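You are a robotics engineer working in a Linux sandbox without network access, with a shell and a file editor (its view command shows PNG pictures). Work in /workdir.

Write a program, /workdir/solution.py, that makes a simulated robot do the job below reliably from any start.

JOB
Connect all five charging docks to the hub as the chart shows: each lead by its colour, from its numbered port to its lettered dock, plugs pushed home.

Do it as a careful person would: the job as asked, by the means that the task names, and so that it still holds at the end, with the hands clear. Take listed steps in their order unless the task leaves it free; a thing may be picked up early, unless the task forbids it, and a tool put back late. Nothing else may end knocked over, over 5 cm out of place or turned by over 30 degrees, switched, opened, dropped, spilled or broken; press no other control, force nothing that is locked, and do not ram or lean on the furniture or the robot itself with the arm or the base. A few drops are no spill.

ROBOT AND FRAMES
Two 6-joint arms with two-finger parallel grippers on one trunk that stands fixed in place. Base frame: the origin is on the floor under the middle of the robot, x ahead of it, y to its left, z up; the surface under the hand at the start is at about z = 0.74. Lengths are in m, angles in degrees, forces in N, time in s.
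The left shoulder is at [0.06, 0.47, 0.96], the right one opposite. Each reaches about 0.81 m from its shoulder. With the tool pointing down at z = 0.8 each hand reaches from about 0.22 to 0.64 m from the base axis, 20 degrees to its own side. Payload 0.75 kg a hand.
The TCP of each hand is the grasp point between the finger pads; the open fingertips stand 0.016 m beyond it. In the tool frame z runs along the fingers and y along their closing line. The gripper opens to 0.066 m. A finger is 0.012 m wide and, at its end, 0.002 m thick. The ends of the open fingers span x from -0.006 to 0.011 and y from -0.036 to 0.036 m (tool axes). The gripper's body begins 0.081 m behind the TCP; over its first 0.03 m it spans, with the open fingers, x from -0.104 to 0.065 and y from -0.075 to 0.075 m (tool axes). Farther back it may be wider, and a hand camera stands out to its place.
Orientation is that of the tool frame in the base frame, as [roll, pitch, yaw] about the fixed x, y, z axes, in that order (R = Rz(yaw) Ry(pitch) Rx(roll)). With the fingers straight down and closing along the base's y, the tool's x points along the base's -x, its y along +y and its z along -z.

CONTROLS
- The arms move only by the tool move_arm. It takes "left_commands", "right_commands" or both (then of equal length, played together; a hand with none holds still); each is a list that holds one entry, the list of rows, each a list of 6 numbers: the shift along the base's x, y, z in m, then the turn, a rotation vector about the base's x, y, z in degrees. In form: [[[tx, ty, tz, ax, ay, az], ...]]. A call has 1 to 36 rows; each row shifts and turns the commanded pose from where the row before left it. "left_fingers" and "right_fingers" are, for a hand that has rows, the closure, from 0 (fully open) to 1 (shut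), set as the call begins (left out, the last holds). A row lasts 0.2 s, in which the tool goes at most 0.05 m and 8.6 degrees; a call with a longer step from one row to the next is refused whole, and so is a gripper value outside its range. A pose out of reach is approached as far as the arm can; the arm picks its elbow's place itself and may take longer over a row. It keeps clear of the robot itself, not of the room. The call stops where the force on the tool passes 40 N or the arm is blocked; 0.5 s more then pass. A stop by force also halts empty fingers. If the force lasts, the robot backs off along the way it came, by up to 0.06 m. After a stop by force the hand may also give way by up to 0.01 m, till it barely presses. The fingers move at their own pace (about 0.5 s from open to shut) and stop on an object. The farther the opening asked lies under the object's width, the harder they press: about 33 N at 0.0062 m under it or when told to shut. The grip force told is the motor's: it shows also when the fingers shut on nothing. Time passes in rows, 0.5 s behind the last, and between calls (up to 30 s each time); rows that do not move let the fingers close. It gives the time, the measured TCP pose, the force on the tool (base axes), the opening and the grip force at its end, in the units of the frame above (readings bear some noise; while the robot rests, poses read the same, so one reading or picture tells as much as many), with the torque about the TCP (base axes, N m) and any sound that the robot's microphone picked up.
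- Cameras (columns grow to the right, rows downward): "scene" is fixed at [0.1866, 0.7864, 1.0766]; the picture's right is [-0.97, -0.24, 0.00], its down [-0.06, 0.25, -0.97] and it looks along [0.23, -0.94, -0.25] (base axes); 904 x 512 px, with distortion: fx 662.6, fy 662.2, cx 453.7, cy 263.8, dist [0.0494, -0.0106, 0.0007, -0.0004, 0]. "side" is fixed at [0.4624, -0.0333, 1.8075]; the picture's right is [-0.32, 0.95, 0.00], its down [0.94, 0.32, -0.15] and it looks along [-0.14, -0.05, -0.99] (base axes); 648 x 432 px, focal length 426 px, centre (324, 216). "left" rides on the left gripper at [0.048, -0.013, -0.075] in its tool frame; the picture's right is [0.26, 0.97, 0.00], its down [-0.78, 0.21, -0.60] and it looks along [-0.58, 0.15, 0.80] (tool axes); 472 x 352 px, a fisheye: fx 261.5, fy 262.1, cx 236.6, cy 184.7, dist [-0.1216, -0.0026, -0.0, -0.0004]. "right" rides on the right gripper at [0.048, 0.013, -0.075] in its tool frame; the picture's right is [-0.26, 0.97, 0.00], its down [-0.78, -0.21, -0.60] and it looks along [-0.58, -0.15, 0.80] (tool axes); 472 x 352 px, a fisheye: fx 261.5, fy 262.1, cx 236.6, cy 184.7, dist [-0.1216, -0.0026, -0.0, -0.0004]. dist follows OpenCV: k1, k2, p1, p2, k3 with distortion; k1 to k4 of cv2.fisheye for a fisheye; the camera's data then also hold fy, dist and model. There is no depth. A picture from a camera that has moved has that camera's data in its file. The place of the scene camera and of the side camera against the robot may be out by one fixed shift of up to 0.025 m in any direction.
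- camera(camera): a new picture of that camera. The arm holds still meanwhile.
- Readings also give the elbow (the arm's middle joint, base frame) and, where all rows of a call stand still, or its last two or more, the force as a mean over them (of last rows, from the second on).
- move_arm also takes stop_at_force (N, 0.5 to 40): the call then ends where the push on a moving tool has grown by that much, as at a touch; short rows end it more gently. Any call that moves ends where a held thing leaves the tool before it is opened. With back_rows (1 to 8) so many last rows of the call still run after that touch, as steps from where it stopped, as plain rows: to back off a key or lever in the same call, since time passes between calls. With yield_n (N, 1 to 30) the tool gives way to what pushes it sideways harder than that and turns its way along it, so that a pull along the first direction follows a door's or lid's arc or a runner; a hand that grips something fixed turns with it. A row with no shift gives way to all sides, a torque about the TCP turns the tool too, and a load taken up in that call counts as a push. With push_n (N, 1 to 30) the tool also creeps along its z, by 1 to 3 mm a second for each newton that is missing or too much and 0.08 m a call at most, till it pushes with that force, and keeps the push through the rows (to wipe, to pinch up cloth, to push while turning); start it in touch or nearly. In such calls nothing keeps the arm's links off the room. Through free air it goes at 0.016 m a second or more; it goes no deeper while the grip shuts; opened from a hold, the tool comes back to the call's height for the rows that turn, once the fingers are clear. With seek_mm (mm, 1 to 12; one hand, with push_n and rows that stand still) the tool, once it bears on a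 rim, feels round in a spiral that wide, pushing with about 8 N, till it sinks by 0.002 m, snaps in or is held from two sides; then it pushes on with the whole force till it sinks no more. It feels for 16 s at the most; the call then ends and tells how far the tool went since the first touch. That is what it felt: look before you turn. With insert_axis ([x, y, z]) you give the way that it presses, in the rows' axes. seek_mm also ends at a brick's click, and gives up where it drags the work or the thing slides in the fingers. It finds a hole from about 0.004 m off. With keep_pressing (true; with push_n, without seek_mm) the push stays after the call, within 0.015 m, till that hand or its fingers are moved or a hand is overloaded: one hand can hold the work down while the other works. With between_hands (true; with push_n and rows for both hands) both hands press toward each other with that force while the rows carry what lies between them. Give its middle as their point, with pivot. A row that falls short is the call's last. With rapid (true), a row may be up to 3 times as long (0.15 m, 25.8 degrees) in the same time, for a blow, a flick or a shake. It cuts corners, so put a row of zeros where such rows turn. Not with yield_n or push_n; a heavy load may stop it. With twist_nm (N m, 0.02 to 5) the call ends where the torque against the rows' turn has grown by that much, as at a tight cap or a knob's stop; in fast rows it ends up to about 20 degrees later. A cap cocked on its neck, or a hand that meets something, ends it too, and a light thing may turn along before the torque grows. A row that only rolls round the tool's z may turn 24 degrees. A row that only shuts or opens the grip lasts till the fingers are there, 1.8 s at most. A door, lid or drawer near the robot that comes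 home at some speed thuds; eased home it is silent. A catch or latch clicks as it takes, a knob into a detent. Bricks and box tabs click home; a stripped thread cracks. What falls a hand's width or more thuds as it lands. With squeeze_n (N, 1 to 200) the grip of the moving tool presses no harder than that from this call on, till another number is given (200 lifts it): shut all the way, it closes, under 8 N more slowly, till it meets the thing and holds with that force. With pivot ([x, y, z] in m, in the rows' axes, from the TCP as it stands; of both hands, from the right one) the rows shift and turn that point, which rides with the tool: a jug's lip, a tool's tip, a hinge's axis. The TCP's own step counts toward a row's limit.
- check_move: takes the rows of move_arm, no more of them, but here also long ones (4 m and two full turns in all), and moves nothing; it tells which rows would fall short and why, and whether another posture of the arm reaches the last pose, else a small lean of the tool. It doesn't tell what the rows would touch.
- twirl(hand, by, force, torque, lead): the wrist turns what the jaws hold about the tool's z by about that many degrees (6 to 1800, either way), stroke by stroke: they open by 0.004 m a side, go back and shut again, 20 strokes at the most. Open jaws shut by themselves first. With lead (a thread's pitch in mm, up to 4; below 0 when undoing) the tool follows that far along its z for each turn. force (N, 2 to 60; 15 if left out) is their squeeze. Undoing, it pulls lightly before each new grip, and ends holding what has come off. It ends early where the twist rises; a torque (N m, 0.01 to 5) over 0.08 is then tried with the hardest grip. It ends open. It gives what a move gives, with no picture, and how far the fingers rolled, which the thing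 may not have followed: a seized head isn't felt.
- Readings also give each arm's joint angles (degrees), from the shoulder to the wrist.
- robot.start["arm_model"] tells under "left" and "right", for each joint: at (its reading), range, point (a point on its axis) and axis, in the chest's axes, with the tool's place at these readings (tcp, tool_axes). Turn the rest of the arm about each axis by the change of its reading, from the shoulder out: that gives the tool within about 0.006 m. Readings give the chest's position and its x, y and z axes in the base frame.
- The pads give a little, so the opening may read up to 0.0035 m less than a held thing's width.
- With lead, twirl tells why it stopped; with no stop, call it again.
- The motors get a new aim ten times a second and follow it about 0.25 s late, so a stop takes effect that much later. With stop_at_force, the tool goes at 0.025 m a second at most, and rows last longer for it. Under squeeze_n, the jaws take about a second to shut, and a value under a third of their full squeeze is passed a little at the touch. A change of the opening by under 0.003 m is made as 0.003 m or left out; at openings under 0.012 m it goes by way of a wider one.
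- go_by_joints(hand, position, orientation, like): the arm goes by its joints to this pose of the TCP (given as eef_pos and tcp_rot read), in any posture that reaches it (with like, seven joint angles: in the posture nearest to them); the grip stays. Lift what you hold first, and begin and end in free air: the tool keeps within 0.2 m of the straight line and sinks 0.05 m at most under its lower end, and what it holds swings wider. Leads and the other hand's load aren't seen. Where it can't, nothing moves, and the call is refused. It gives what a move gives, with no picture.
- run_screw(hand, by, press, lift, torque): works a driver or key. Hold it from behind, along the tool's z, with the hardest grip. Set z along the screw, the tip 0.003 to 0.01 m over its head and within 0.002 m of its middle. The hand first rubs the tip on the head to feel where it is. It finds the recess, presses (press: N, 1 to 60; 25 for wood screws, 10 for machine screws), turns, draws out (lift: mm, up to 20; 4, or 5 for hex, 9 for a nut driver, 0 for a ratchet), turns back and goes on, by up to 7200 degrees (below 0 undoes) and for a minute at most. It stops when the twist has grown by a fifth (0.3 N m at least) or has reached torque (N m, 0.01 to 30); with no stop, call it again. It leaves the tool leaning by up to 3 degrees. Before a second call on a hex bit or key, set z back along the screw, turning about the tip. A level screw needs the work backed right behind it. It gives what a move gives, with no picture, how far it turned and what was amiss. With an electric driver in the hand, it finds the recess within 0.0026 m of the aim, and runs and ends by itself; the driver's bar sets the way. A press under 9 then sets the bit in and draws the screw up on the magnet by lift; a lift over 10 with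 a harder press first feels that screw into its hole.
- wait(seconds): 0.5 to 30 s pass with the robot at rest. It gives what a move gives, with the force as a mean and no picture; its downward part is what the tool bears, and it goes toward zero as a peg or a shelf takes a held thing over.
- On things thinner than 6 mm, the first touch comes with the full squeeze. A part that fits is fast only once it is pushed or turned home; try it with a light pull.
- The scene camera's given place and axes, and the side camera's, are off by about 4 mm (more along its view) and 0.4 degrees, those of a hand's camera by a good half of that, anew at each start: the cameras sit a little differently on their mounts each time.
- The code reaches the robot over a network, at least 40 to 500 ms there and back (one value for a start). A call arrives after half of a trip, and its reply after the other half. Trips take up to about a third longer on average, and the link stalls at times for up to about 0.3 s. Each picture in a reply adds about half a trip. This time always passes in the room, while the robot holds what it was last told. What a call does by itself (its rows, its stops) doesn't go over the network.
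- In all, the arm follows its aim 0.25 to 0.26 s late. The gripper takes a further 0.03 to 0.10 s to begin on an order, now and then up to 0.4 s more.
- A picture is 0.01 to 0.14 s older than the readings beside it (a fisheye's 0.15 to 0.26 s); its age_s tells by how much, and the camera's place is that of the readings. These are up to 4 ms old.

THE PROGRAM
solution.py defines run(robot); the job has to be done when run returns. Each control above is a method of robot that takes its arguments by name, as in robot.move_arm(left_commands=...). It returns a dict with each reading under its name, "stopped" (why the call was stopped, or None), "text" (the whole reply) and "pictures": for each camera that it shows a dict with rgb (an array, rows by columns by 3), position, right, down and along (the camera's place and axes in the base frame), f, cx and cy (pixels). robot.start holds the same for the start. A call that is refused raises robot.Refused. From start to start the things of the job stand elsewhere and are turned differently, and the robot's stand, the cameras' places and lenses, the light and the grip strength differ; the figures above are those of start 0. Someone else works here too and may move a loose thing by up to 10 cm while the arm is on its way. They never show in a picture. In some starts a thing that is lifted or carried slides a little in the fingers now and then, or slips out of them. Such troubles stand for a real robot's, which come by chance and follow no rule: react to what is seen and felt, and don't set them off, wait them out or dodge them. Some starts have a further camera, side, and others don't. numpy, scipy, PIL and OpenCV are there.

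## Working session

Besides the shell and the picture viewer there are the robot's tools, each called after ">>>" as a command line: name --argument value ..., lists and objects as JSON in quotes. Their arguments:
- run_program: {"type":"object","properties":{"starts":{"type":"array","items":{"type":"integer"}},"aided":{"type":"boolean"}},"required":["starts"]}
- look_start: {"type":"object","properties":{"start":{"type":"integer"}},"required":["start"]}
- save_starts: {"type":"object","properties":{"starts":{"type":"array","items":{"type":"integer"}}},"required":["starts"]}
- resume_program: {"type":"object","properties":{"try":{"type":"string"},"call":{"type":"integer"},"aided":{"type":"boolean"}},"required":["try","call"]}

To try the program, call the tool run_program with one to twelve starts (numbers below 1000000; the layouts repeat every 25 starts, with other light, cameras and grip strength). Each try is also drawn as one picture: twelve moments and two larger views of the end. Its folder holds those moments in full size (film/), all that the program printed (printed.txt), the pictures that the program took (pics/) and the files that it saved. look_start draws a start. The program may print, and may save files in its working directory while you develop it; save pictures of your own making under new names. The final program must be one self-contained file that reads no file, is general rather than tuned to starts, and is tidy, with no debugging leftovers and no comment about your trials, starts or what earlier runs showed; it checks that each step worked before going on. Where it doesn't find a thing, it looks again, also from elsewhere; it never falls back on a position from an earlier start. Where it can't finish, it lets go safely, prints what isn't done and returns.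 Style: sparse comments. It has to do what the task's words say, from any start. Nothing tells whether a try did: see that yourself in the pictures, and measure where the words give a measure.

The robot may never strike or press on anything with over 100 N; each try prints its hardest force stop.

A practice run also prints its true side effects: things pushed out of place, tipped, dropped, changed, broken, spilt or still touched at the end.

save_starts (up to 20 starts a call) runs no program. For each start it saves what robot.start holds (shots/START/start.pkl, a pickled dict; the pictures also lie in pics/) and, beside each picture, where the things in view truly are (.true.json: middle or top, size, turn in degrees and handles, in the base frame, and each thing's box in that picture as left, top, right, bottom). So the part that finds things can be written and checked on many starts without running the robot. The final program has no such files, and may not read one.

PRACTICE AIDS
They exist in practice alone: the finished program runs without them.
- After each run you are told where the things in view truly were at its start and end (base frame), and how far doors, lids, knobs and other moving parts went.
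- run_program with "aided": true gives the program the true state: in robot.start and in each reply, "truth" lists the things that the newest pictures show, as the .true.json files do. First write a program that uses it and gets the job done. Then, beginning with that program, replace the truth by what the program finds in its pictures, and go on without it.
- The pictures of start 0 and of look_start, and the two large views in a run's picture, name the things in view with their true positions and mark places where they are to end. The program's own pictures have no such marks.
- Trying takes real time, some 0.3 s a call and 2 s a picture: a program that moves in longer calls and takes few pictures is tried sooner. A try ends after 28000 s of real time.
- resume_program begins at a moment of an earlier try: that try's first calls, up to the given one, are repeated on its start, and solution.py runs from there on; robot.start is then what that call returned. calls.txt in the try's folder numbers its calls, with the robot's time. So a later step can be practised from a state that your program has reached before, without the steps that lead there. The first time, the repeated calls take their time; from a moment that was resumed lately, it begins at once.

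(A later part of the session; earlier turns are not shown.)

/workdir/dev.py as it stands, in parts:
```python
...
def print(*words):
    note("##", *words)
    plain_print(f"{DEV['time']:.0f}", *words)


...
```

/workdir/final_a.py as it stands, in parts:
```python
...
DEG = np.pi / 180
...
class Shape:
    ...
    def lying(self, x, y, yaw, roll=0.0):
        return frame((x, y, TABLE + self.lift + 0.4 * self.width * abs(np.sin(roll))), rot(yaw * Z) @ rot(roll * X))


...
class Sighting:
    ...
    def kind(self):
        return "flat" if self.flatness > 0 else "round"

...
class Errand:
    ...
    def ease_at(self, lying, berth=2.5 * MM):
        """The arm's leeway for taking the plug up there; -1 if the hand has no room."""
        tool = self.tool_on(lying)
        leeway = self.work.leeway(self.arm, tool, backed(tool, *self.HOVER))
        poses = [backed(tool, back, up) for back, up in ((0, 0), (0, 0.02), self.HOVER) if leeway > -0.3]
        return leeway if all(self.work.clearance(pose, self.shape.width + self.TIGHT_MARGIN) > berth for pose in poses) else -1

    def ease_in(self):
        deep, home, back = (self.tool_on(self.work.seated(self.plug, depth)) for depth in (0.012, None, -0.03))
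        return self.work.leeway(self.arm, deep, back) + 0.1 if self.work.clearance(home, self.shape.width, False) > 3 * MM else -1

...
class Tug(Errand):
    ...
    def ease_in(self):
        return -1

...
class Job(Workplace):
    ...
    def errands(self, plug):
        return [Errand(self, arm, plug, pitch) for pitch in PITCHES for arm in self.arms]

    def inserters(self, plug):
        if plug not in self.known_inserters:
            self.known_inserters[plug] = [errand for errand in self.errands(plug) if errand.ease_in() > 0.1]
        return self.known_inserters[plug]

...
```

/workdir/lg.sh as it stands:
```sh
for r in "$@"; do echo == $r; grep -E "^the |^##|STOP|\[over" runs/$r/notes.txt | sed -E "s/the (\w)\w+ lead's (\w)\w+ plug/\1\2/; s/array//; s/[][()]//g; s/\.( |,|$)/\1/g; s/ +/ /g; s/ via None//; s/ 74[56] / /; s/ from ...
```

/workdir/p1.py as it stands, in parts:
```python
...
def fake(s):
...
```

View /workdir/runs/042_start293/film.png

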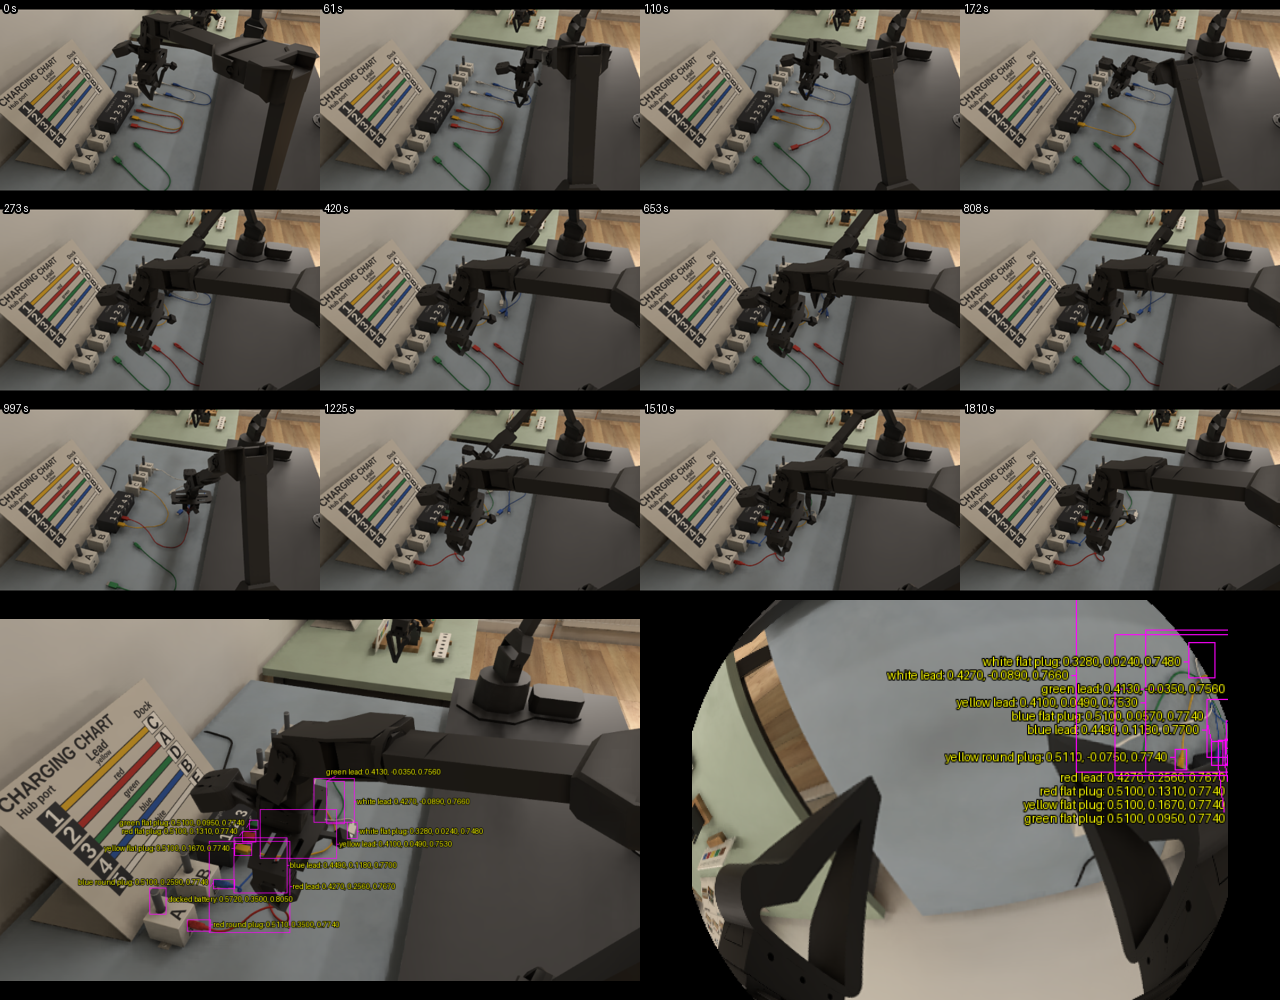

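```bash
cd /workdir && bash lg.sh 032_start168 033_start193 028_start143 | cut -c1-70 | paste - - - | column -t -s$'\t' | cut -c1-200; cat p1.py; grep -A3 -n "^18\|^ *18" v/new_b.txt | cut -c1-900
```

```text
exec(open('/workdir/lib.py').read())
import json
def paint(job,p):
    job.cables[p.colour][:]=0
    a,b=job.pose_of(p),job.pose_of(p.partner); t=np.linspace(0,1,40)[:,None]
    for k in np.arange(0.02,0.4,0.005):
        P=[behind(a,.023),behind(a,k),behind(b,k),behind(b,.023)]; c=(1-t)**3*P[0]+3*t*(1-t)**2*P[1]+3*t*t*(1-t)*P[2]+t**3*P[3]
        if np.linalg.norm(np.diff(c,axis=0),axis=1).sum()>0.375: break
    cv2.polylines(job.cables[p.colour],[Plan.cells(c).astype(np.int32)],False,1,4)
    for q in (a,b): cv2.fillConvexPoly(job.cables[p.colour],cv2.convexHull(Plan.cells(transform(q,p.shape.grip)).astype(np.int32)),1)
def put(job,p,pose):
    if pose is None: p.home,p.seen=True,None
    else: p.seen=Sighting(p.colour,pose,0.9,4,1 if p.kind=="flat" else -1); p.last=pose
def fake(s):
    rb=Rb(); rb.start=pickle.load(open(f'/workdir/shots/{s}/start.pkl','rb')); job=Job(rb); o=OFF.get(s%25,0)
    job.bench.add(Hub,np.array([0.525,-0.005+o]),(1e-3,1e-3))
    for y in (0.25,0.16,-0.175,-0.265,-0.355): job.bench.add(Dock,np.array([0.525,y+o]),(1e-3,1e-3))
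    T={}
    for f in glob.glob(f'/workdir/shots/{s}/pics/*.true.json'):
        for t in json.load(open(f))['things']:
            if 'plug' in t['name']: T[tuple(t['name'].split()[:2])]=t
    chart=dict(yellow=(0,3),red=(1,1),green=(2,4),blue=(3,2),white=(4,5))
    for p in job.plugs:
        p.part,p.offset=(0,Hub.SOCKETS[chart[p.colour][0]]) if p.kind=='flat' else (chart[p.colour][1],Dock.SOCKETS[0])
    for p in job.plugs:
        t=T.get((p.colour,p.kind))
        if t is None:
            u=T.get((p.colour,p.partner.kind)) or dict(centre=[0.42,o+dict(green=.25,red=.07,yellow=0,white=-.2,blue=-.33)[p.colour]+(0.045 if p.kind=='round' else -0.045),0],yaw=-90)
            t=dict(centre=np.add(u['centre'],(0,0.09 if p.kind=='flat' else -0.09,0)),yaw=u['yaw'])
        put(job,p,p.shape.lying(*t['centre'][:2],(t['yaw']+90)*DEG))
    for p in job.plugs[::2]: paint(job,p)
    UP={1:'rg',4:'rg',5:'wb',11:'wb',18:'wb ry',8:'yr',9:'yr',17:'yr',24:'bw gr',10:'ry',12:'ry',3:'ry bw',6:'wy',15:'yw rg',22:'rg',19:'bw',23:'bw'}; N={c[0]:c for c in TINTS}
    for a,b in ('gr','ry','yw','wb'): job.upper[frozenset((N[a],N[b]))]=N[(a,b)[FLIP]]
    for a,b in UP.get(s%25,'').split()*(FLIP==0): job.upper[frozenset((N[a],N[b]))]=N[a]
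    return job
import os
FLIP=int(os.environ.get('FLIP',0)); dice=np.random.default_rng(FLIP)
def settle(job,p,spot):
    put(job,p,spot); q=p.partner
    for a,b in ((q,p),(p,q)):
        if a.home: continue
        A,B=job.pose_of(a),job.pose_of(b); d=A[:2,3]-B[:2,3]; n=np.linalg.norm(d); xy=B[:2,3]+d*min(1,0.335/n); n=min(n,0.335); ch=np.arctan2(d[1],d[0]); sl=1-n/0.42
        sd=1 if a.kind=='flat' else -1; lp=b.home and sd*d[1]<-0.04
        if b.home and not lp: ch=sd*(sd*ch%(2*np.pi))
        nat=np.sign(ch)*max(0,abs(ch)-sl**.5*(2+.3*sl)+(n>0.19)*(12 if b.home else 4)*DEG+lp*25*DEG); h=heading(A)
        tol=np.interp(n,(0.16,0.21),(19,3))*DEG*(1 if a is p else 1.5)
        put(job,a,a.shape.lying(*xy,np.clip(h,nat-tol,nat+tol)+dice.normal()*4*DEG*(a is p or n>0.2)))
    paint(job,p)
def pic(job,txt):
    im=np.full((450,1240,3),90,np.uint8)
    for c,bgr in (('white',(255,255,255)),('green',(0,200,0)),('yellow',(0,220,255)),('blue',(255,100,0)),('red',(0,0,255))): im[job.cables[c]>0.5]=bgr
    im=np.ascontiguousarray(cv2.resize(im[:390,80:1160][::-1,::-1],None,fx=1/3.2,fy=1/3.2,interpolation=cv2.INTER_AREA)); cv2.putText(im,txt,(2,118),0,0.4,(0,255,255),1); im[:2]=0; im[:,:2]=0; return im
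if __name__=='__main__':
  ims=[]
  for s in map(int,sys.argv[1:]):
    job=fake(s); t=time.time(); P=Planner(job); out=[]; ims.append(pic(job,str(s)))
    if s in (11,13):
        g={(p.colour[0]+p.kind[0]):p for p in job.plugs}; a,b,piv=(g['rf'],g['gr'],(0.31,0.21)) if s==11 else (g['gr'],g['rf'],(0.25,0.18))
        m=P.unhook(a,b,piv); job.upper[frozenset(('red','green'))]=b.colour; print(m.errand.arm.side,m.spot[:3,3]*1000,heading(m.spot)/DEG); put(job,a,m.spot); paint(job,a); ims.append(pic(job,'unhook'))
    while P.next_plug() and len(out)<30:
        job.known_takers={}; m=P.next_move()
        if not m: out.append(f'STUCK {P.next_plug()}'); break
        e,spot,_=m; p=e.plug; hook=[l[0].colour[0] for l in P.leads if P.lies_under(p,l[0]) and outside(hull(P.area(l[0])),p.seen.place)<0]; P.note_lift(p); settle(job,p,spot)
        if spot is not None: p.tried.append(spot[1,3])
        if hook: out.append('HOOK'+hook[0])
        out.append(p.colour[0]+p.kind[0]+(f'({spot[0,3]*100:.0f},{spot[1,3]*100:.0f},{heading(spot)/DEG:.0f})' if spot is not None else f'={e.arm.side[0].upper()}{e.pitch/DEG:.0f}')); ims.append(pic(job,out[-1]))
    print(s,'o',OFF.get(s,0),len(out),f'{time.time()-t:.0f}s',' '.join(out),flush=True)
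  show(ims[:44],4)
6:18 o 0.1 23 rf(36,21,41) rr(30,20,-33) yf=L22 yr=R34 wf(32,3,52) wr(32,-5,0) wf=L28 br(32,-23,-1) bf(28,-20,3) wr=R22 rf=L22 gf(44,40,0) gr(28,29,-52) rr=L15 gf(32,35,0) gr(30,3,-41) gf=L22 gr(32,-15,-70) gr=R22 bf(32,6,27) br(32,-0,0) bf=L22 br=L22
7-19 o 0 19 rr(44,11,0) yf=L22 bf(30,-33,-22) wf(40,-21,24) yr=R22 wf=R15 br(32,-39,0) wr=R22 rf=L28 rr=L22 bf(32,-9,30) br(32,-15,0) bf=R22 br=L40 gr(32,1,-55) gf(32,7,0) gr(32,-23,-30) gf=R34 gr=R22
8-20 o 0.05 19 rr(44,17,0) yf=L22 yr=R22 bf(28,-26,32) wf=R28 br(40,-34,0) wr=R22 rf=L22 gr(36,35,-11) rr=L22 bf(32,-4,48) br(32,-10,0) bf=R40 br=L22 gr(32,10,-48) gf(32,16,0) gr(32,-13,-27) gf=L22 gr=R22
9-21 o 0 20 yf(32,8,47) rr(40,12,-31) yf=L22 wf(40,-22,17) yr=R22 wf=R15 bf(32,-36,38) wr=R22 rf=L28 rr=L22 bf(32,-8,60) br(32,-14,0) bf=R22 br=L34 gf(32,34,38) gr(32,1,-39) gf(32,7,0) gr(32,-23,-30) gf=R34 gr=R22bash: column: command not found
```

```bash
cd /workdir && cat src/h_hand.py
```

```text
# ---------------------------------------------------------------- handling one plug

PAD = np.array([3.5, 0, 10]) * MM
PITCHES = np.radians([22, 28, 34, 15, 40, 8, 0, 46]).tolist()


def grasp_pose(shape, lying, pitch):
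    """The tool's pose with the pads on the middle of a lying plug and the fingertips on the table."""
    pad, corner = transform(tool_pose((0, 0, 0), 0, pitch), [PAD, TIP_NEAR * MM])
    return lying @ tool_pose((-pad[0], 0, -corner[2] - shape.lift), 0, pitch)


def backed(tool, back, up):
    yaw = facing(tool)
    return shifted(tool, (-back * np.cos(yaw), -back * np.sin(yaw), up))


def easiest(errands, ease):
    """The errand that is easiest both to take up and by the given measure; None if none can be done."""
    rated = [(min(errand.ease, ease(errand)), errand) for errand in errands]
    rated = [(min(value, 0.45) - errand.drawback, errand) for value, errand in rated if value > 0.1]
    return max(rated, key=itemgetter(0))[1] if rated else None


class Errand:
    """One arm takes one plug from the table, and plugs it in or lays it down elsewhere."""
    HOVER, MOST_ROLL = (0.025, 0.06), 40 * DEG
    MARGIN, TIGHT_MARGIN, ON_EDGE = 15 * MM, 9 * MM, 8.8 * MM

    def __init__(self, work, arm, plug, pitch):
        self.work, self.arm, self.plug, self.pitch = work, arm, plug, pitch
        self.bench, self.shape = work.bench, plug.shape
        self.origin = self.taken = self.grasp = None
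        self.way, self.ease, self.propped = (arm, pitch), 1, False

    @property
    def drawback(self):
        """Counts against an unusual pitch, and against a way that has failed before."""
        return 1.3 * abs(self.pitch - PITCHES[0]) + 0.3 * self.plug.mishaps[self.way]

    def tool_on(self, lying):
        return grasp_pose(self.shape, lying, self.pitch)

    def ease_at(self, lying, berth=2.5 * MM):
        """The arm's leeway for taking the plug up there; -1 if the hand has no room."""
        tool = self.tool_on(lying)
        leeway = self.work.leeway(self.arm, tool, backed(tool, *self.HOVER))
        poses = [backed(tool, back, up) for back, up in ((0, 0), (0, 0.02), self.HOVER) if leeway > -0.3]
        return leeway if all(self.work.clearance(pose, self.shape.width + self.TIGHT_MARGIN) > berth for pose in poses) else -1

    def ease_in(self):
        deep, home, back = (self.tool_on(self.work.seated(self.plug, depth)) for depth in (0.012, None, -0.03))
        return self.work.leeway(self.arm, deep, back) + 0.1 if self.work.clearance(home, self.shape.width, False) > 3 * MM else -1

    def clutter(self, lying):
        return sum(self.work.clutter(colour, lying) for colour in TINTS if colour != self.plug.colour)

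    def opening(self, lying):
        partner = self.plug.partner.seen
        cramped = (self.clutter(lying) > 10 or partner and np.linalg.norm(partner.place - lying[:3, 3]) < 0.04
                   or self.work.clearance(self.tool_on(lying), self.shape.width + self.MARGIN) < 3 * MM)
        return self.shape.width + (self.TIGHT_MARGIN if cramped else self.MARGIN)

    def hover(self, lying, back, up):
        """Looks at the lying plug from above the fingers' place on it."""
        if self.ease_at(lying, 0.5 * MM) < -0.2:
            raise Moved(f"{self.plug} has to be taken another way")
        before = self.plug.seen
        plan = self.work.scan(self.arm, backed(self.tool_on(lying), back, up), self.opening(lying))
        found = [end for end in (self.plug, self.plug.partner) if end.seen and np.linalg.norm(end.seen.place - before.place) < 0.025]
        if plan.neutral is None or not found:
            self.work.dismiss(self.plug, before)
        if plan.neutral is None or self.plug not in found:
            raise Moved(f"{self.plug} is not where it was")
        self.plug.seen.confirmed |= self.plug.seen is not before
        return plan

    def locate(self, lying, back, up):
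        """The plug's exact pose, as it shows from close above."""
        before, plan, seen = self.plug.seen, self.hover(lying, back, up), self.plug.seen
        fits = [fit_plug(plan.view, plan.neutral, self.plug.colour, self.plug.kind,
                         self.shape.lying(*seen.place[:2], heading(seen.pose), roll * DEG),
                         [3 * MM, 3 * MM, 1.5 * MM, (2 + abs(roll) / 3) * DEG, 2 * DEG, 6 * DEG])
                for roll in ((0, -25, 25) if self.plug.kind == "flat" else (0,))]
        pose, share = max(fits, key=lambda fit: fit[1] + (0.25 if self.plug.colour == "white" else 0.1) * (fit is fits[0]))
        roll = 0 if pose is fits[0][0] or abs(pose[2, 1]) > np.sin(self.MOST_ROLL) else np.arcsin(pose[2, 1])
        self.propped = share > 0.4 and pose[2, 3] - seen.place[2] > 4 * MM
        note("  locate", seen.kind, f"score {seen.score:.2f} det {seen.detail:.1f} share {share:.2f} clutter {self.clutter(pose):.0f}", pose[:3, 3] * 1000, heading(pose) / DEG, "roll", roll / DEG, "moved", (pose[:3, 3] - before.place) * 1000)  # dev
        mark(plan.view, self.plug, pose)  # dev
        if seen is before and share < 0.5:
            self.work.dismiss(self.plug, before)
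            raise Moved(f"{self.plug} does not show from close by")
        lying = self.shape.lying(*pose[:2, 3], heading(pose), roll) if share > 0.4 else seen.pose
        note("  cover", f"{plan.cover(self.plug, lying):.0f}")  # dev
        if plan.cover(self.plug, lying) > 20 and not self.plug.covered and self.plug.tugs < 4:
            self.plug.covered = True
            raise Moved(f"a cable lies across {self.plug}")
        return lying

    def take(self):
        lying = self.locate(self.locate(self.plug.seen.pose, *self.HOVER), 0, 0.018)
        tool = self.tool_on(lying)
        tool = shifted(tool, abs(tool[2, 1]) * (self.arm.width - 0.8 * self.shape.width) / 2 * Z)
        self.come_down(tool)
        try:
            self.close_on(lying)
        except Trouble:
            if abs(self.arm.width - self.ON_EDGE) < 0.6 * MM:
                self.topple(lying)
            elif abs(self.arm.width - self.plug.partner.shape.gripped) < 0.7 * MM:
                self.plug.swap_ends()
            raise
        self.origin, self.plug.seen, self.plug.handled = self.bare_spot(lying) if self.propped else lying, None, True
        self.work.move(self.arm, backed(tool, 0.004, 0.012), backed(tool, 0.02, 0.045), step=0.02, still=1)
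        self.inspect()

    def bare_spot(self, lying):
        """The nearest pose that is clear of cables."""
        shifts = sorted(np.mgrid[-60:1:20, -60:61:20, :1].reshape(3, -1).T * MM, key=np.linalg.norm)[1:]
        spots = (shifted(lying, shift) for shift in shifts)
        return next((spot for spot in spots if self.clutter(spot) + self.work.clutter(self.plug.colour, spot, 10) < 10
                     and self.ease_at(spot) > 0.1), lying)

    def come_down(self, tool):
        """Sets the fingertips lightly on the table, once more if they slide off their place."""
        for again in (False, True):
            if again:
                self.work.move(self.arm, shifted(tool, 18 * MM * Z), step=0.012, still=1)
            self.work.move(self.arm, shifted(tool, 7 * MM * Z), step=0.008)
            self.work.creep(self.arm, shifted(tool, -1.5 * MM * Z), 3, free=False)
            note("  down", twist(tool, self.bench.true(self.arm))[:3] * 1000, self.arm.force)  # dev
            if self.bench.true(self.arm)[2, 3] - tool[2, 3] > 4.5 * MM:
                raise Trouble(f"the fingers have come down on something beside {self.plug}")
            if self.arm.force[2] > 9:
                self.arm.relieve(self.arm.force * (1 - 5 / self.arm.force[2]))
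                note("  eased", twist(tool, self.bench.true(self.arm))[:3] * 1000, self.arm.force)  # dev
            if np.linalg.norm(twist(tool, self.bench.true(self.arm))[:3]) < 5 * MM:
                return

    def topple(self, lying):
        """Rolls a flat plug that stands on edge onto its face, by turns to the one side and the other."""
        tool, middle = self.bench.true(self.arm), self.shape.lying(*lying[:2, 3], heading(lying))
        for roll in np.array([1, -1]) * (-1) ** int(self.plug.failures) * 45 * DEG:
            rolled = middle @ frame(turn=rot(roll * X)) @ inverse(middle) @ tool
            rolled = shifted(rolled, max(0.01, TABLE + 0.008 - transform(rolled, self.work.BODY)[:, 2].min()) * Z)
            away = rolled @ frame(-0.035 * Z)
            if self.work.leeway(self.arm, rolled, away) > 0 and self.work.clearance(rolled, 0.024) > 4 * MM:
                self.work.move(self.arm, shifted(tool, (rolled - tool)[2, 3] * Z + 0.008 * Z), rolled, step=0.015, free=False)
                self.arm.grip(0.024)
                return self.work.move(self.arm, away, shifted(tool, 0.04 * Z), step=0.02, free=False)

    def close_on(self, lying):
        tool, ahead = self.bench.true(self.arm), lying[:3, 0]
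        ideal = grasp_pose(self.shape, np.eye(4), np.arcsin(tool[:3, 2] @ ahead))
        along = (lying[:3, 3] - tool[:3, 3]) @ ahead + ideal[0, 3]
        self.taken = self.grasp = inverse(ideal) @ frame(along * X)
        self.arm.grip(0)
        if not self.holds():
            self.grasp = None
            raise Trouble(f"the grip on {self.plug} is not right ({self.arm.width / MM:.1f} mm)")

    def holds(self):
        return abs(self.arm.width - self.shape.gripped) < 1.4 * MM

    def inspect(self):
        """Finds by a picture how the plug sits between the fingers."""
        if not self.holds():
            raise Trouble(f"{self.plug} has slipped from the fingers")
        view = self.work.look(self.arm, [transform(self.grasp, body) for body in self.shape.bodies + [self.shape.stub]])
        tool = self.bench.true(self.arm)
        view.free[view.cover([transform(tool @ self.grasp, self.shape.rear)], 4)] = 1

        def fit(start, spread, reaches):
            return fit_plug(view, self.work.neutral[self.arm], self.plug.colour, self.plug.kind, tool @ self.taken,
                            np.multiply(spread, [MM] * 3 + [DEG] * 3), tool @ start, reaches)

        pose, share = fit(self.grasp, (1.5, 0.3, 0.4, 1, 1.2, 1), (5, 3, 2, 2))
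        if share < 0.6:
            starts = [self.grasp @ frame((x * MM, 0, z * MM)) for x in (-4, 0, 4) for z in (-3, 0, 3)]
            fits = [fit(start, (4, 0.4, 3, 1, 8, 1.5), (7, 5, 3, 2, 2)) for start in starts]
            slid, better = max(((slid, better - self.unlikely(inverse(tool) @ slid)) for slid, better in fits), key=itemgetter(1))
            note("  wide", f"{share:.2f} {better:.2f}", twist(np.eye(4), inverse(tool @ self.taken) @ slid) / ([MM] * 3 + [DEG] * 3))  # dev
            if better > share + 0.15:
                pose, share, self.taken = slid, better, inverse(tool) @ slid
        note("  inspect", f"share {share:.2f}", twist(np.eye(4), inverse(tool @ self.taken) @ pose) / ([MM] * 3 + [DEG] * 3), f"w {self.arm.width * 1000:.1f}")  # dev
        mark(view, self.plug, pose)  # dev
        if share < 0.25:
            raise Trouble(f"{self.plug} does not show between the fingers")
        self.grasp = inverse(tool) @ pose

    def unlikely(self, grasp):
        """White hardly stands out from a dock, so a fit that has such a plug tipped or risen counts for less."""
        change = inverse(self.grasp) @ grasp
        return (self.plug.colour == "white") * (abs(change[2, 0]) / (25 * DEG) + max(0, change[2, 3]) / (30 * MM))

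    def tool_for(self, pose):
        """The tool's pose that gives the held plug this place and direction."""
        tool = pose @ inverse(self.grasp)
        if self.plug.kind == "round":
            tool = pose @ frame(turn=rot(-np.arcsin(tool[2, 1]) * X)) @ inverse(self.grasp)
        return tool

    def tip(self, q=None):
        """Where the held plug's tip is from the mouth of its socket."""
        tool = self.bench.tool(self.arm, self.arm.q if q is None else q)[0]
        return transform(tool @ self.grasp, self.shape.tip) - self.work.socket(self.plug)

    def at(self, depth, aside):
        return self.tool_for(shifted(self.work.seated(self.plug, depth), aside * (0, 1, 1)))

    def approach(self, depth, aside):
        """A pose on the way in, which slants so that the shoulder keeps turning."""
        return self.at(depth, aside + 0.2 * (depth + 2 * MM) * self.arm.sign * Y)

    def next_aim(self, touches):
        """The likeliest place of the socket, given where the tip has met the housing and where it has jammed on the sill."""
        grid = np.mgrid[:1, -6:6.1:0.25, -6:6.1:0.25].reshape(3, -1).T * MM
        belief = (1 + ((grid[:, 1:] / (1.0 * MM, 1.2 * MM)) ** 2).sum(1) / 4) ** -3
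        for q, entered in touches:
            near = ramp(np.linalg.norm((grid - self.tip(q) - entered * MM * Z)[:, 1:] / (1.2, 1), axis=1), 1.4 * MM, 0.6 * MM)
            belief *= 0.1 + near if entered else 1.07 - near
        return grid[blur(belief.reshape(49, 49), 3).argmax()]

    def push_in(self, aside, entered=False):
        """Presses ahead, lightly at first and firmly once the tip has entered; tells whether it has.

        The hand tends to rise under the push, which would tip the plug between the fingers, so it also bears down.
        """
        tips = []
        self.arm.heard.discard("snap")
        for push in (4, 12, 17, 21, 24, 27, 30, 32):
            tip = self.tip()
            level = tips[min(1, len(tips) - 1)] if tips else tip
            down = self.shape.rise * (push - 4) + 2.5 * np.clip((tip - level)[2] / MM, -2, 2)
            line = (0, tip[1], level[2]) if entered else aside
            pose, ahead = (self.bench.reading_for(self.arm, self.at(tip[0] + on, np.array(line))) for on in (0, 5 * MM))
            self.arm.press(pose, push * unit(ahead[:3, 3] - pose[:3, 3]) - down * Z)
            note("    push", push, self.tip() * 1000, self.arm.force, "SNAP" * ("snap" in self.arm.heard), (self.arm.stopped or "")[:60])  # dev
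            tips.append(self.tip())
            advance = tips[-1][0] - tips[0][0]
            entered = entered or advance > 0.8 * MM or (push > 4 and tips[-1][0] > 3 * MM)
            if "snap" in self.arm.heard or self.arm.stopped or not self.holds() or tips[-1][0] > self.shape.travel + 6 * MM:
                break
            if not entered and (push > 12 or push == 12 and advance < 0.3 * MM):
                break
        return entered

    def insert(self):
        if self.propped and self.plug.relaid < 2:
            self.plug.relaid += 1
            raise Trouble(f"{self.plug} lay on a cable and needs a better grip")
        touches, aside, jams = [], np.zeros(3), 0
        stretched = ramp(self.arm.chain.stretch(self.at(0, aside)), 0.53, 0.56)
        lead = np.array([0, 1.1 * stretched * self.arm.sign, 1]) * MM
        for _ in range(8):
            if self.work.leeway(self.arm, self.at(0, aside)) < -0.3:
                raise Trouble(f"{self.plug} sits askew between the fingers")
            if not touches:
                self.work.travel(self.arm, self.approach(-0.028, 3 * MM * Z))
                self.inspect()
            self.work.move(self.arm, self.approach(-0.012, aside + lead), step=0.008, still=1)
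            self.inspect()
            aside = self.next_aim(touches)
            for depth in (-8, -4):
                self.work.creep(self.arm, self.approach(depth * MM, aside + lead))
            note("   aim", aside * 1000, "tip", self.tip() * 1000, "lead", lead * 1000, stretched)  # dev
            if np.linalg.norm((self.tip() - aside)[1:]) > 8 * MM:
                raise Trouble(f"something holds {self.plug} back")
            self.work.creep(self.arm, self.approach(2 * MM, aside + lead), 3, free=False)
            note("   touch", self.tip() * 1000)  # dev
            touch, miss = self.arm.q, (self.tip() - aside) * (0, 1, 1)
            entered = self.push_in(aside + lead / 2)
            here = self.tip()
            if "snap" in self.arm.heard or not self.holds():
                return self.finish()
            touches.append((touch, entered))
            jams += entered
            lead = np.clip(lead - 0.35 * np.clip(miss, -2 * MM, 2 * MM), -2.5 * MM, 2.5 * MM)
            aside = self.next_aim(touches)
            self.work.move(self.arm, self.at(-0.004, here), self.approach(-0.022, aside), step=0.012, free=False)
            if jams > 2 or entered and abs(here[2] - self.tip(touch)[2]) > 3 * MM:
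                break
        raise Trouble(f"{self.plug} does not go into its socket")

    def finish(self):
        """Eases off, lets go and looks whether the plug has stayed home."""
        self.work.creep(self.arm, self.bench.true(self.arm), free=False)
        note("   home", self.tip() * 1000, self.arm.force)  # dev
        self.plug.home = True
        self.let_go(self.TIGHT_MARGIN)
        gap = self.work.gap(self.work.scan(self.arm).view, self.plug)
        self.plug.doubted = gap is None or gap > 2.2 * MM

    def push_home(self, gap):
        """Takes hold of a plug that stands out of its socket and presses it in."""
        standing = shifted(self.work.seated(self.plug), -gap * X)
        tool = self.tool_on(standing)
        self.work.move(self.arm, backed(tool, 0.004, 0.016), opening=self.shape.width + self.TIGHT_MARGIN)
        self.work.move(self.arm, backed(tool, 0.002, 0.005), step=0.008)
        self.work.creep(self.arm, tool, free=False)
        self.close_on(standing)
        self.push_in(self.tip(), entered=True)
        self.finish()

    def let_go(self, margin):
        self.arm.grip(self.shape.width + margin)
        self.grasp, tool = None, self.bench.true(self.arm)
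        self.work.move(self.arm, backed(tool, 0.004, 0.016), backed(tool, 0.02, 0.05), step=0.015, still=1, free=False)

    def lay(self, lying):
        tool = self.tool_on(lying)
        self.work.travel(self.arm, shifted(tool, 0.03 * Z))
        self.work.look(self.arm, [transform(self.grasp, body) for body in self.shape.bodies + [self.shape.stub]])
        if not self.holds():
            raise Trouble(f"{self.plug} has slipped from the fingers")
        lowest = min(transform(tool, TIP_NEAR * MM)[2], transform(tool @ self.grasp, self.shape.grip)[:, 2].min())
        self.work.move(self.arm, shifted(tool, (TABLE + 0.5 * MM - lowest) * Z), step=0.012, free=False)
        self.let_go(self.MARGIN)
        self.plug.last = lying
        self.work.scan(self.arm)


class Tug(Errand):
    """An errand that takes a plug by its cable, where the fingers cannot get at the plug itself, and draws it out."""
    GRIPS = [(5, 0), (8, 0), (8, -25), (8, 25), (12, 0), (8, 180), (17, 0), (12, 180), (17, 180), (22, 0), (22, 180), (28, 0),
             (28, 180), (34, 0), (34, 180)]

    def __init__(self, work, arm, plug, pitch, trail, index, skew):
        super().__init__(work, arm, plug, pitch)
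        self.way, self.skew = index, skew * DEG
        self.follow(trail)

    def follow(self, trail):
        """Notes the place on the cable that the fingers are to take."""
        self.hold = inverse(trail[0]) @ trail[self.way] @ frame(turn=rot(self.skew * Z))

    def tool_on(self, lying):
        return super().tool_on(self.shape.lying(*(lying @ self.hold)[:2, 3], heading(lying @ self.hold)))

    def ease_in(self):
        return -1

    def opening(self, lying):
        return Arm.OPEN if self.work.clearance(backed(self.tool_on(lying), *self.HOVER), Arm.OPEN) > 8 * MM else 0.035

    def holds(self):
        return 1 * MM < self.arm.width < 9 * MM

    def take(self):
        self.hover(self.plug.seen.pose, *self.HOVER)
        lying = self.plug.seen.pose
        self.follow(self.work.trail(self.plug, lying))
        if self.ease_at(lying, 0.5 * MM) < -0.2 or self.work.snags(self.plug, lying @ self.hold) > 60:
            raise Moved(f"{self.plug} has to be taken another way")
        tool = self.tool_on(lying)
        self.plug.tugs += 1
        self.work.move(self.arm, backed(tool, 0, 0.018), opening=17 * MM)
        self.come_down(tool)
        self.arm.grip(0)
        note("  tug", self.way, self.skew / DEG, f"w {self.arm.width * 1000:.1f}")  # dev
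        self.plug.seen = None
        if not self.holds():
            raise Trouble(f"the grip on the cable of {self.plug} is not right")
        self.grasp, self.origin, self.plug.handled = inverse(tool) @ lying, lying, True
        for pull in np.array([0.04, 0.02, 0]) * np.sign(np.cos(self.skew)):
            way = [backed(tool, share * pull, up) for share, up in ((0.1, 0.004), (1, 0.006), (1.1, 0.04))]
            if not pull or self.work.leeway(self.arm, *way) > 0 and self.work.clearance(way[1], 0) > 3 * MM:
                return self.work.move(self.arm, *way, step=0.012)
```

```bash
cd /workdir && for r in 032_start168 033_start193 028_start143; do bash lg.sh $r | sed -E 's/\.[0-9]//g; s/ @[0-9]+//; s/ via /→/' | cut -c1-44 | tr '\n' '|'; echo; done; grep -n "def leeway" -A22 src/g_place.py; grep -n "def stretch" -B1 -A28 src/b_arm.py; sed -n 1,30p src/b_arm.py
```

```text
== 032_start168||rf 2 L22 475 133 4→362, 214, 42|rr A L15 487 45 0→302, 194, -26|yf 1 L22 486 90 -3|wf 5 R22 474 -97 -4→442, -135, 0|yr C L28 474 0 -12→322, -55, -70|yr C R22 323 -56 -76|wf 5 R22 449 -137 -8→322, 24, 52|br B R22 385 -192 -9→302, -235, -12|wr E R22 467 -187 -5→322, -55, 0|wf 5 L28 314 16 16|bf 4 R22 399 -103 -8→402, -295 , 0|wr E R22 324 -54 4|rf 2 L22 364 213 43|gf 3 L15 470 303 -28→442, 394, 0|gr D L0 428 225 -29→302, 375 , -51|## a cable lies across gr|gr D lefttug 0 428 224 -28→302, 375 , -52|gf 3 L15 437 398 -37→442, 435 , 0|gr D L8 302 372 -52→282, 205 , -59|rr A L22 268 455 120|## rr is not where it was|rr A L8 264 414 141|gf 3 L15 438 431 4→322, 275 , 0|gr D L8 283 205 -60→322, 15 , -19|gf 3 L8 320 273 -24|gr D R22 323 15 -24|## gr has to be taken another way|gr D R8 327 8 -52|br B R22 302 -235 -17→322, 45 , 52|bf 4 R22 396 -291 -40→297, -25 , 0|## bf is not where it was|bf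 4 R22 389 -256 -60→297, -25 , 0|## !! Rhand out of reach, approached as far |## the Rarm was stopped: out of reach|bf 4 R15 388 -255 -57→297, -25 , 0|## bf has to be taken another way|bf 4 R28 388 -257 -60→297, -25 , 0|## the grip on bf is not R9 mm|bf 4 R15 384 -257 -45→297, -25 , 0|br B L22 310 41 0→322, 254, 19|bf 4 L22 300 -23 5|br B L22 323 255 24|## calls 645 time 833 cpu 88||
== 033_start193||wf 5 R22 471 -99 0→382, -147, 15|rf 2 L22 475 133 4→363, 203, 40|rr A L15 485 44 0→303, 193, -30|yf 1 L22 485 89 -3|yr C L28 473 1 -5→323, -36, -70|yr C R15 322 -34 -72|bf 4 R15 398 -105 -9→283, -6, 36|br B R22 384 -193 -4→323, -266 , -12|bf 4 R15 283 -5 43→283, -226 , 0|wf 5 R22 393 -146 -24→323, 34, 50|wf 5 L28 326 37 52|wr E R22 458 -183 -5|rf 2 L22 362 207 40|## rf has to be taken another way|rf 2 L15 357 211 -32|gf 3 L15 469 303 -28→443, 394, 0|rr A L22 305 149 -81→323, 14, -70|gr D L8 425 224 -28→283, 294, -48|rr A L22 323 16 -72|gr D L0 281 296 -48→323, 94, -58|gf 3 L15 439 394 3|gr D L22 322 95 -60→323, -115, -70|gr D R22 324 -116 -72|bf 4 R15 281 -226 -1→323, 24, 25|br B R22 314 -265 0→323, -35, 0|bf 4 L22 321 25 16|br B L22 324 -33 12|## calls 606 time 771 cpu 85||
== 028_start143||rf 2 L22 475 133 4→362, 213, 43|rr A L22 486 44 0→282, -46, -39|yf 1 L22 487 89 -3|yr C L28 473 1 -5→322, -116, -70|wf 5 R22 468 -98 -3→442, -146, 0|yr C R22 322 -115 -85|rf 2 L22 362 213 43|gf 3 L15 468 303 -28→442, 393, 0|gr D L0 426 224 -29→282, 313, -45|rr A L15 279 -49 -41|br B R22 384 -193 -8→322, -266, -10|wf 5 R22 449 -144 -19→322, 23, 53|wr E R22 472 -186 -5→322, -56, 0|wf 5 L28 313 15 15|bf 4 R15 395 -102 -11→282, -216, 0|wr E R22 325 -54 0|## wr does not go into its socket|wr E R28 332 -63 -49|gr D L0 280 316 -48→322, 93, -57|gf 3 L15 437 392 0|gr D L22 322 95 -57→322, -116, -70|gr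 D R22 323 -119 -73|bf 4 R15 284 -214 -7→322, 53, 36|br B R22 324 -264 -28→322, -6, 0|bf 4 L22 324 55 16|br B L22 325 -3 12|## calls 671 time 1005 cpu 84||
76:    def leeway(self, arm, *poses):
77-        """How easily the arm truly takes these poses, up to 1; below 0 it cannot."""
78-        if max(arm.chain.stretch(pose) for pose in poses) > Chain.REACH + 0.03:
79-            return -1
80-        return min([arm.chain.leeway(self.bench.reading_for(arm, pose), arm.rest) for pose in poses] + [1])
81-
82-    def move(self, arm, *poses, **options):
83-        self.parked.discard(arm)
84-        arm.move(*[self.bench.reading_for(arm, pose) for pose in poses], **options)
85-
86-    def creep(self, arm, pose, rows=2, free=True):
87-        arm.creep(self.bench.reading_for(arm, pose), rows, free)
88-
89-    def travel(self, arm, pose, opening=None):
90-        """Goes to a pose over everything that lies on the table, with the other arm out of the way."""
91-        for other in self.arms:
92-            if other is not arm and other not in self.parked:
93-                self.park(other)
94-        self.fly(arm, pose, opening)
95-
96-    def fly(self, arm, pose, opening=None):
97-        now, way = self.bench.true(arm), []
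98-        change = twist(now, pose)


# ---------------------------------------------------------------- arm

class Arm:
    """Drives one soft arm to poses as its motors read them, making up for friction and sag."""
    PLAY = np.radians([0.28, 0.68, 0.42, 0.14, 0.07, 0.26])
    STIFFNESS = np.array([1.25, 3.5, 3.5, 1.2, 4.0, 1.0]) / DEG
    SCATTER = np.radians([0.1, 0.17, 0.22, 0.3, 0.25, 0.35])
    MOST_LOAD = 6.3 * DEG
    OPEN = 0.066

    def __init__(self, robot, side):
        self.robot, self.side = robot, side
        self.sign = 1 if side == "left" else -1
        self.chain, self.heard = Chain(robot.start, side), set()
        self.sense(robot.start)
        self.aim, self.way, self.slack = self.q.copy(), np.zeros(6), np.zeros(6)
        self.nominal = self.mount = inverse(self.pose) @ picture_pose(robot.start["pictures"][side])
        self.droop = np.r_[0, 0, 8 * MM, np.radians([0, -0.5, 0, -0.95, -0.3, 0])]
        self.droop_cov = np.diag(np.r_[np.full(3, 3 * MM), np.radians([1, 1, 0.5, 0.3, 0.3, 0.2])] ** 2)
        self.rest = self.chain.solve(tool_pose((0.35, 0.25 * self.sign, 0.95), 0, 15 * DEG), self.q)

    def sense(self, reply):
        def reading(name):
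            return reply[f"{self.side}_{name}"]
        turn = Rotation.from_euler("xyz", reading("tcp_rot"), degrees=True).as_matrix()
        self.pose = frame(reading("eef_pos"), turn)
        joints = np.radians(reading("joint angles"))[Chain.JOINTS]
        self.q, self.flipped = self.chain.solve(self.pose, joints), joints[4] < 0
```

```bash
cd /workdir && cat > q1.py <<'E'
import sys; sys.argv=['x']
exec(open('/workdir/p1.py').read().split("if __name__")[0])
job=fake(18); g={(p.colour[0]+p.kind[0]):p for p in job.plugs}; wf=g['wf']
print([(e.arm.side[0],round(e.pitch/DEG),round(e.ease_in(),2)) for e in job.errands(wf)])
ins=job.inserters(wf)
for x in (0.27,0.3,0.32,0.35,0.38,0.41):
  for y in (-0.12,-0.06,-0.02,0.02,0.06,0.1):
    s=''
    for h in range(-40,121,10):
        l=wf.shape.lying(x,y,h*DEG); ok={e.arm.side[0] for e in ins if e.ease_at(l)>0.1}
        s+={0:'.',2:'B'}.get(len(ok),next(iter(ok),''))+(' ' if h in(-10,40,80) else '')
    print(f'{y:5.2f} {s}',end=' | ')
  print(x)
E
time python3 q1.py
```

```text
[('l', 22, np.float64(0.12)), ('r', 22, -0.9), ('l', 28, np.float64(0.35)), ('r', 28, np.float64(-0.66)), ('l', 34, np.float64(0.49)), ('r', 34, np.float64(-0.29)), ('l', 15, np.float64(-0.41)), ('r', 15, -0.9), ('l', 40, np.float64(0.56)), ('r', 40, np.float64(0.03)), ('l', 8, -0.9), ('r', 8, -0.9), ('l', 0, -1), ('r', 0, -1), ('l', 46, np.float64(0.58)), ('r', 46, np.float64(-0.07))]
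-0.12 .... ..... .... .... | -0.06 .... ..... .... .... | -0.02 .... ..... .... .... |  0.02 .... ..... llll .... |  0.06 .... ..... llll ll.. |  0.10 .... ..... llll ll.. | 0.27
-0.12 ll.. ..... .... .... | -0.06 llll ll... .... .... | -0.02 llll lllll .... .... |  0.02 llll lllll lll. .... |  0.06 llll lllll llll ll.. |  0.10 llll lllll llll ll.. | 0.3
-0.12 lll. ..... .... .... | -0.06 llll ll... .... .... | -0.02 llll llll. .... .... |  0.02 llll lllll ll.. .... |  0.06 llll lllll llll ll.. |  0.10 llll lllll llll ll.. | 0.32
-0.12 ll.. ..... .... .... | -0.06 llll l.... .... .... | -0.02 llll llll. .... .... |  0.02 llll lllll l... .... |  0.06 llll lllll llll .... |  0.10 llll lllll llll lll. | 0.35
-0.12 ll.. ..... .... .... | -0.06 llll ..... .... .... | -0.02 llll lll.. .... .... |  0.02 llll lllll .... .... |  0.06 llll lllll lll. .... |  0.10 llll lllll llll ll.. | 0.38
-0.12 l... ..... .... .... | -0.06 llll ..... .... .... | -0.02 llll ll... .... .... |  0.02 llll llll. .... .... |  0.06 llll lllll ll.. .... |  0.10 llll lllll llll .... | 0.41
real	0m22.555s
user	0m22.496s
sys	0m0.141s
```

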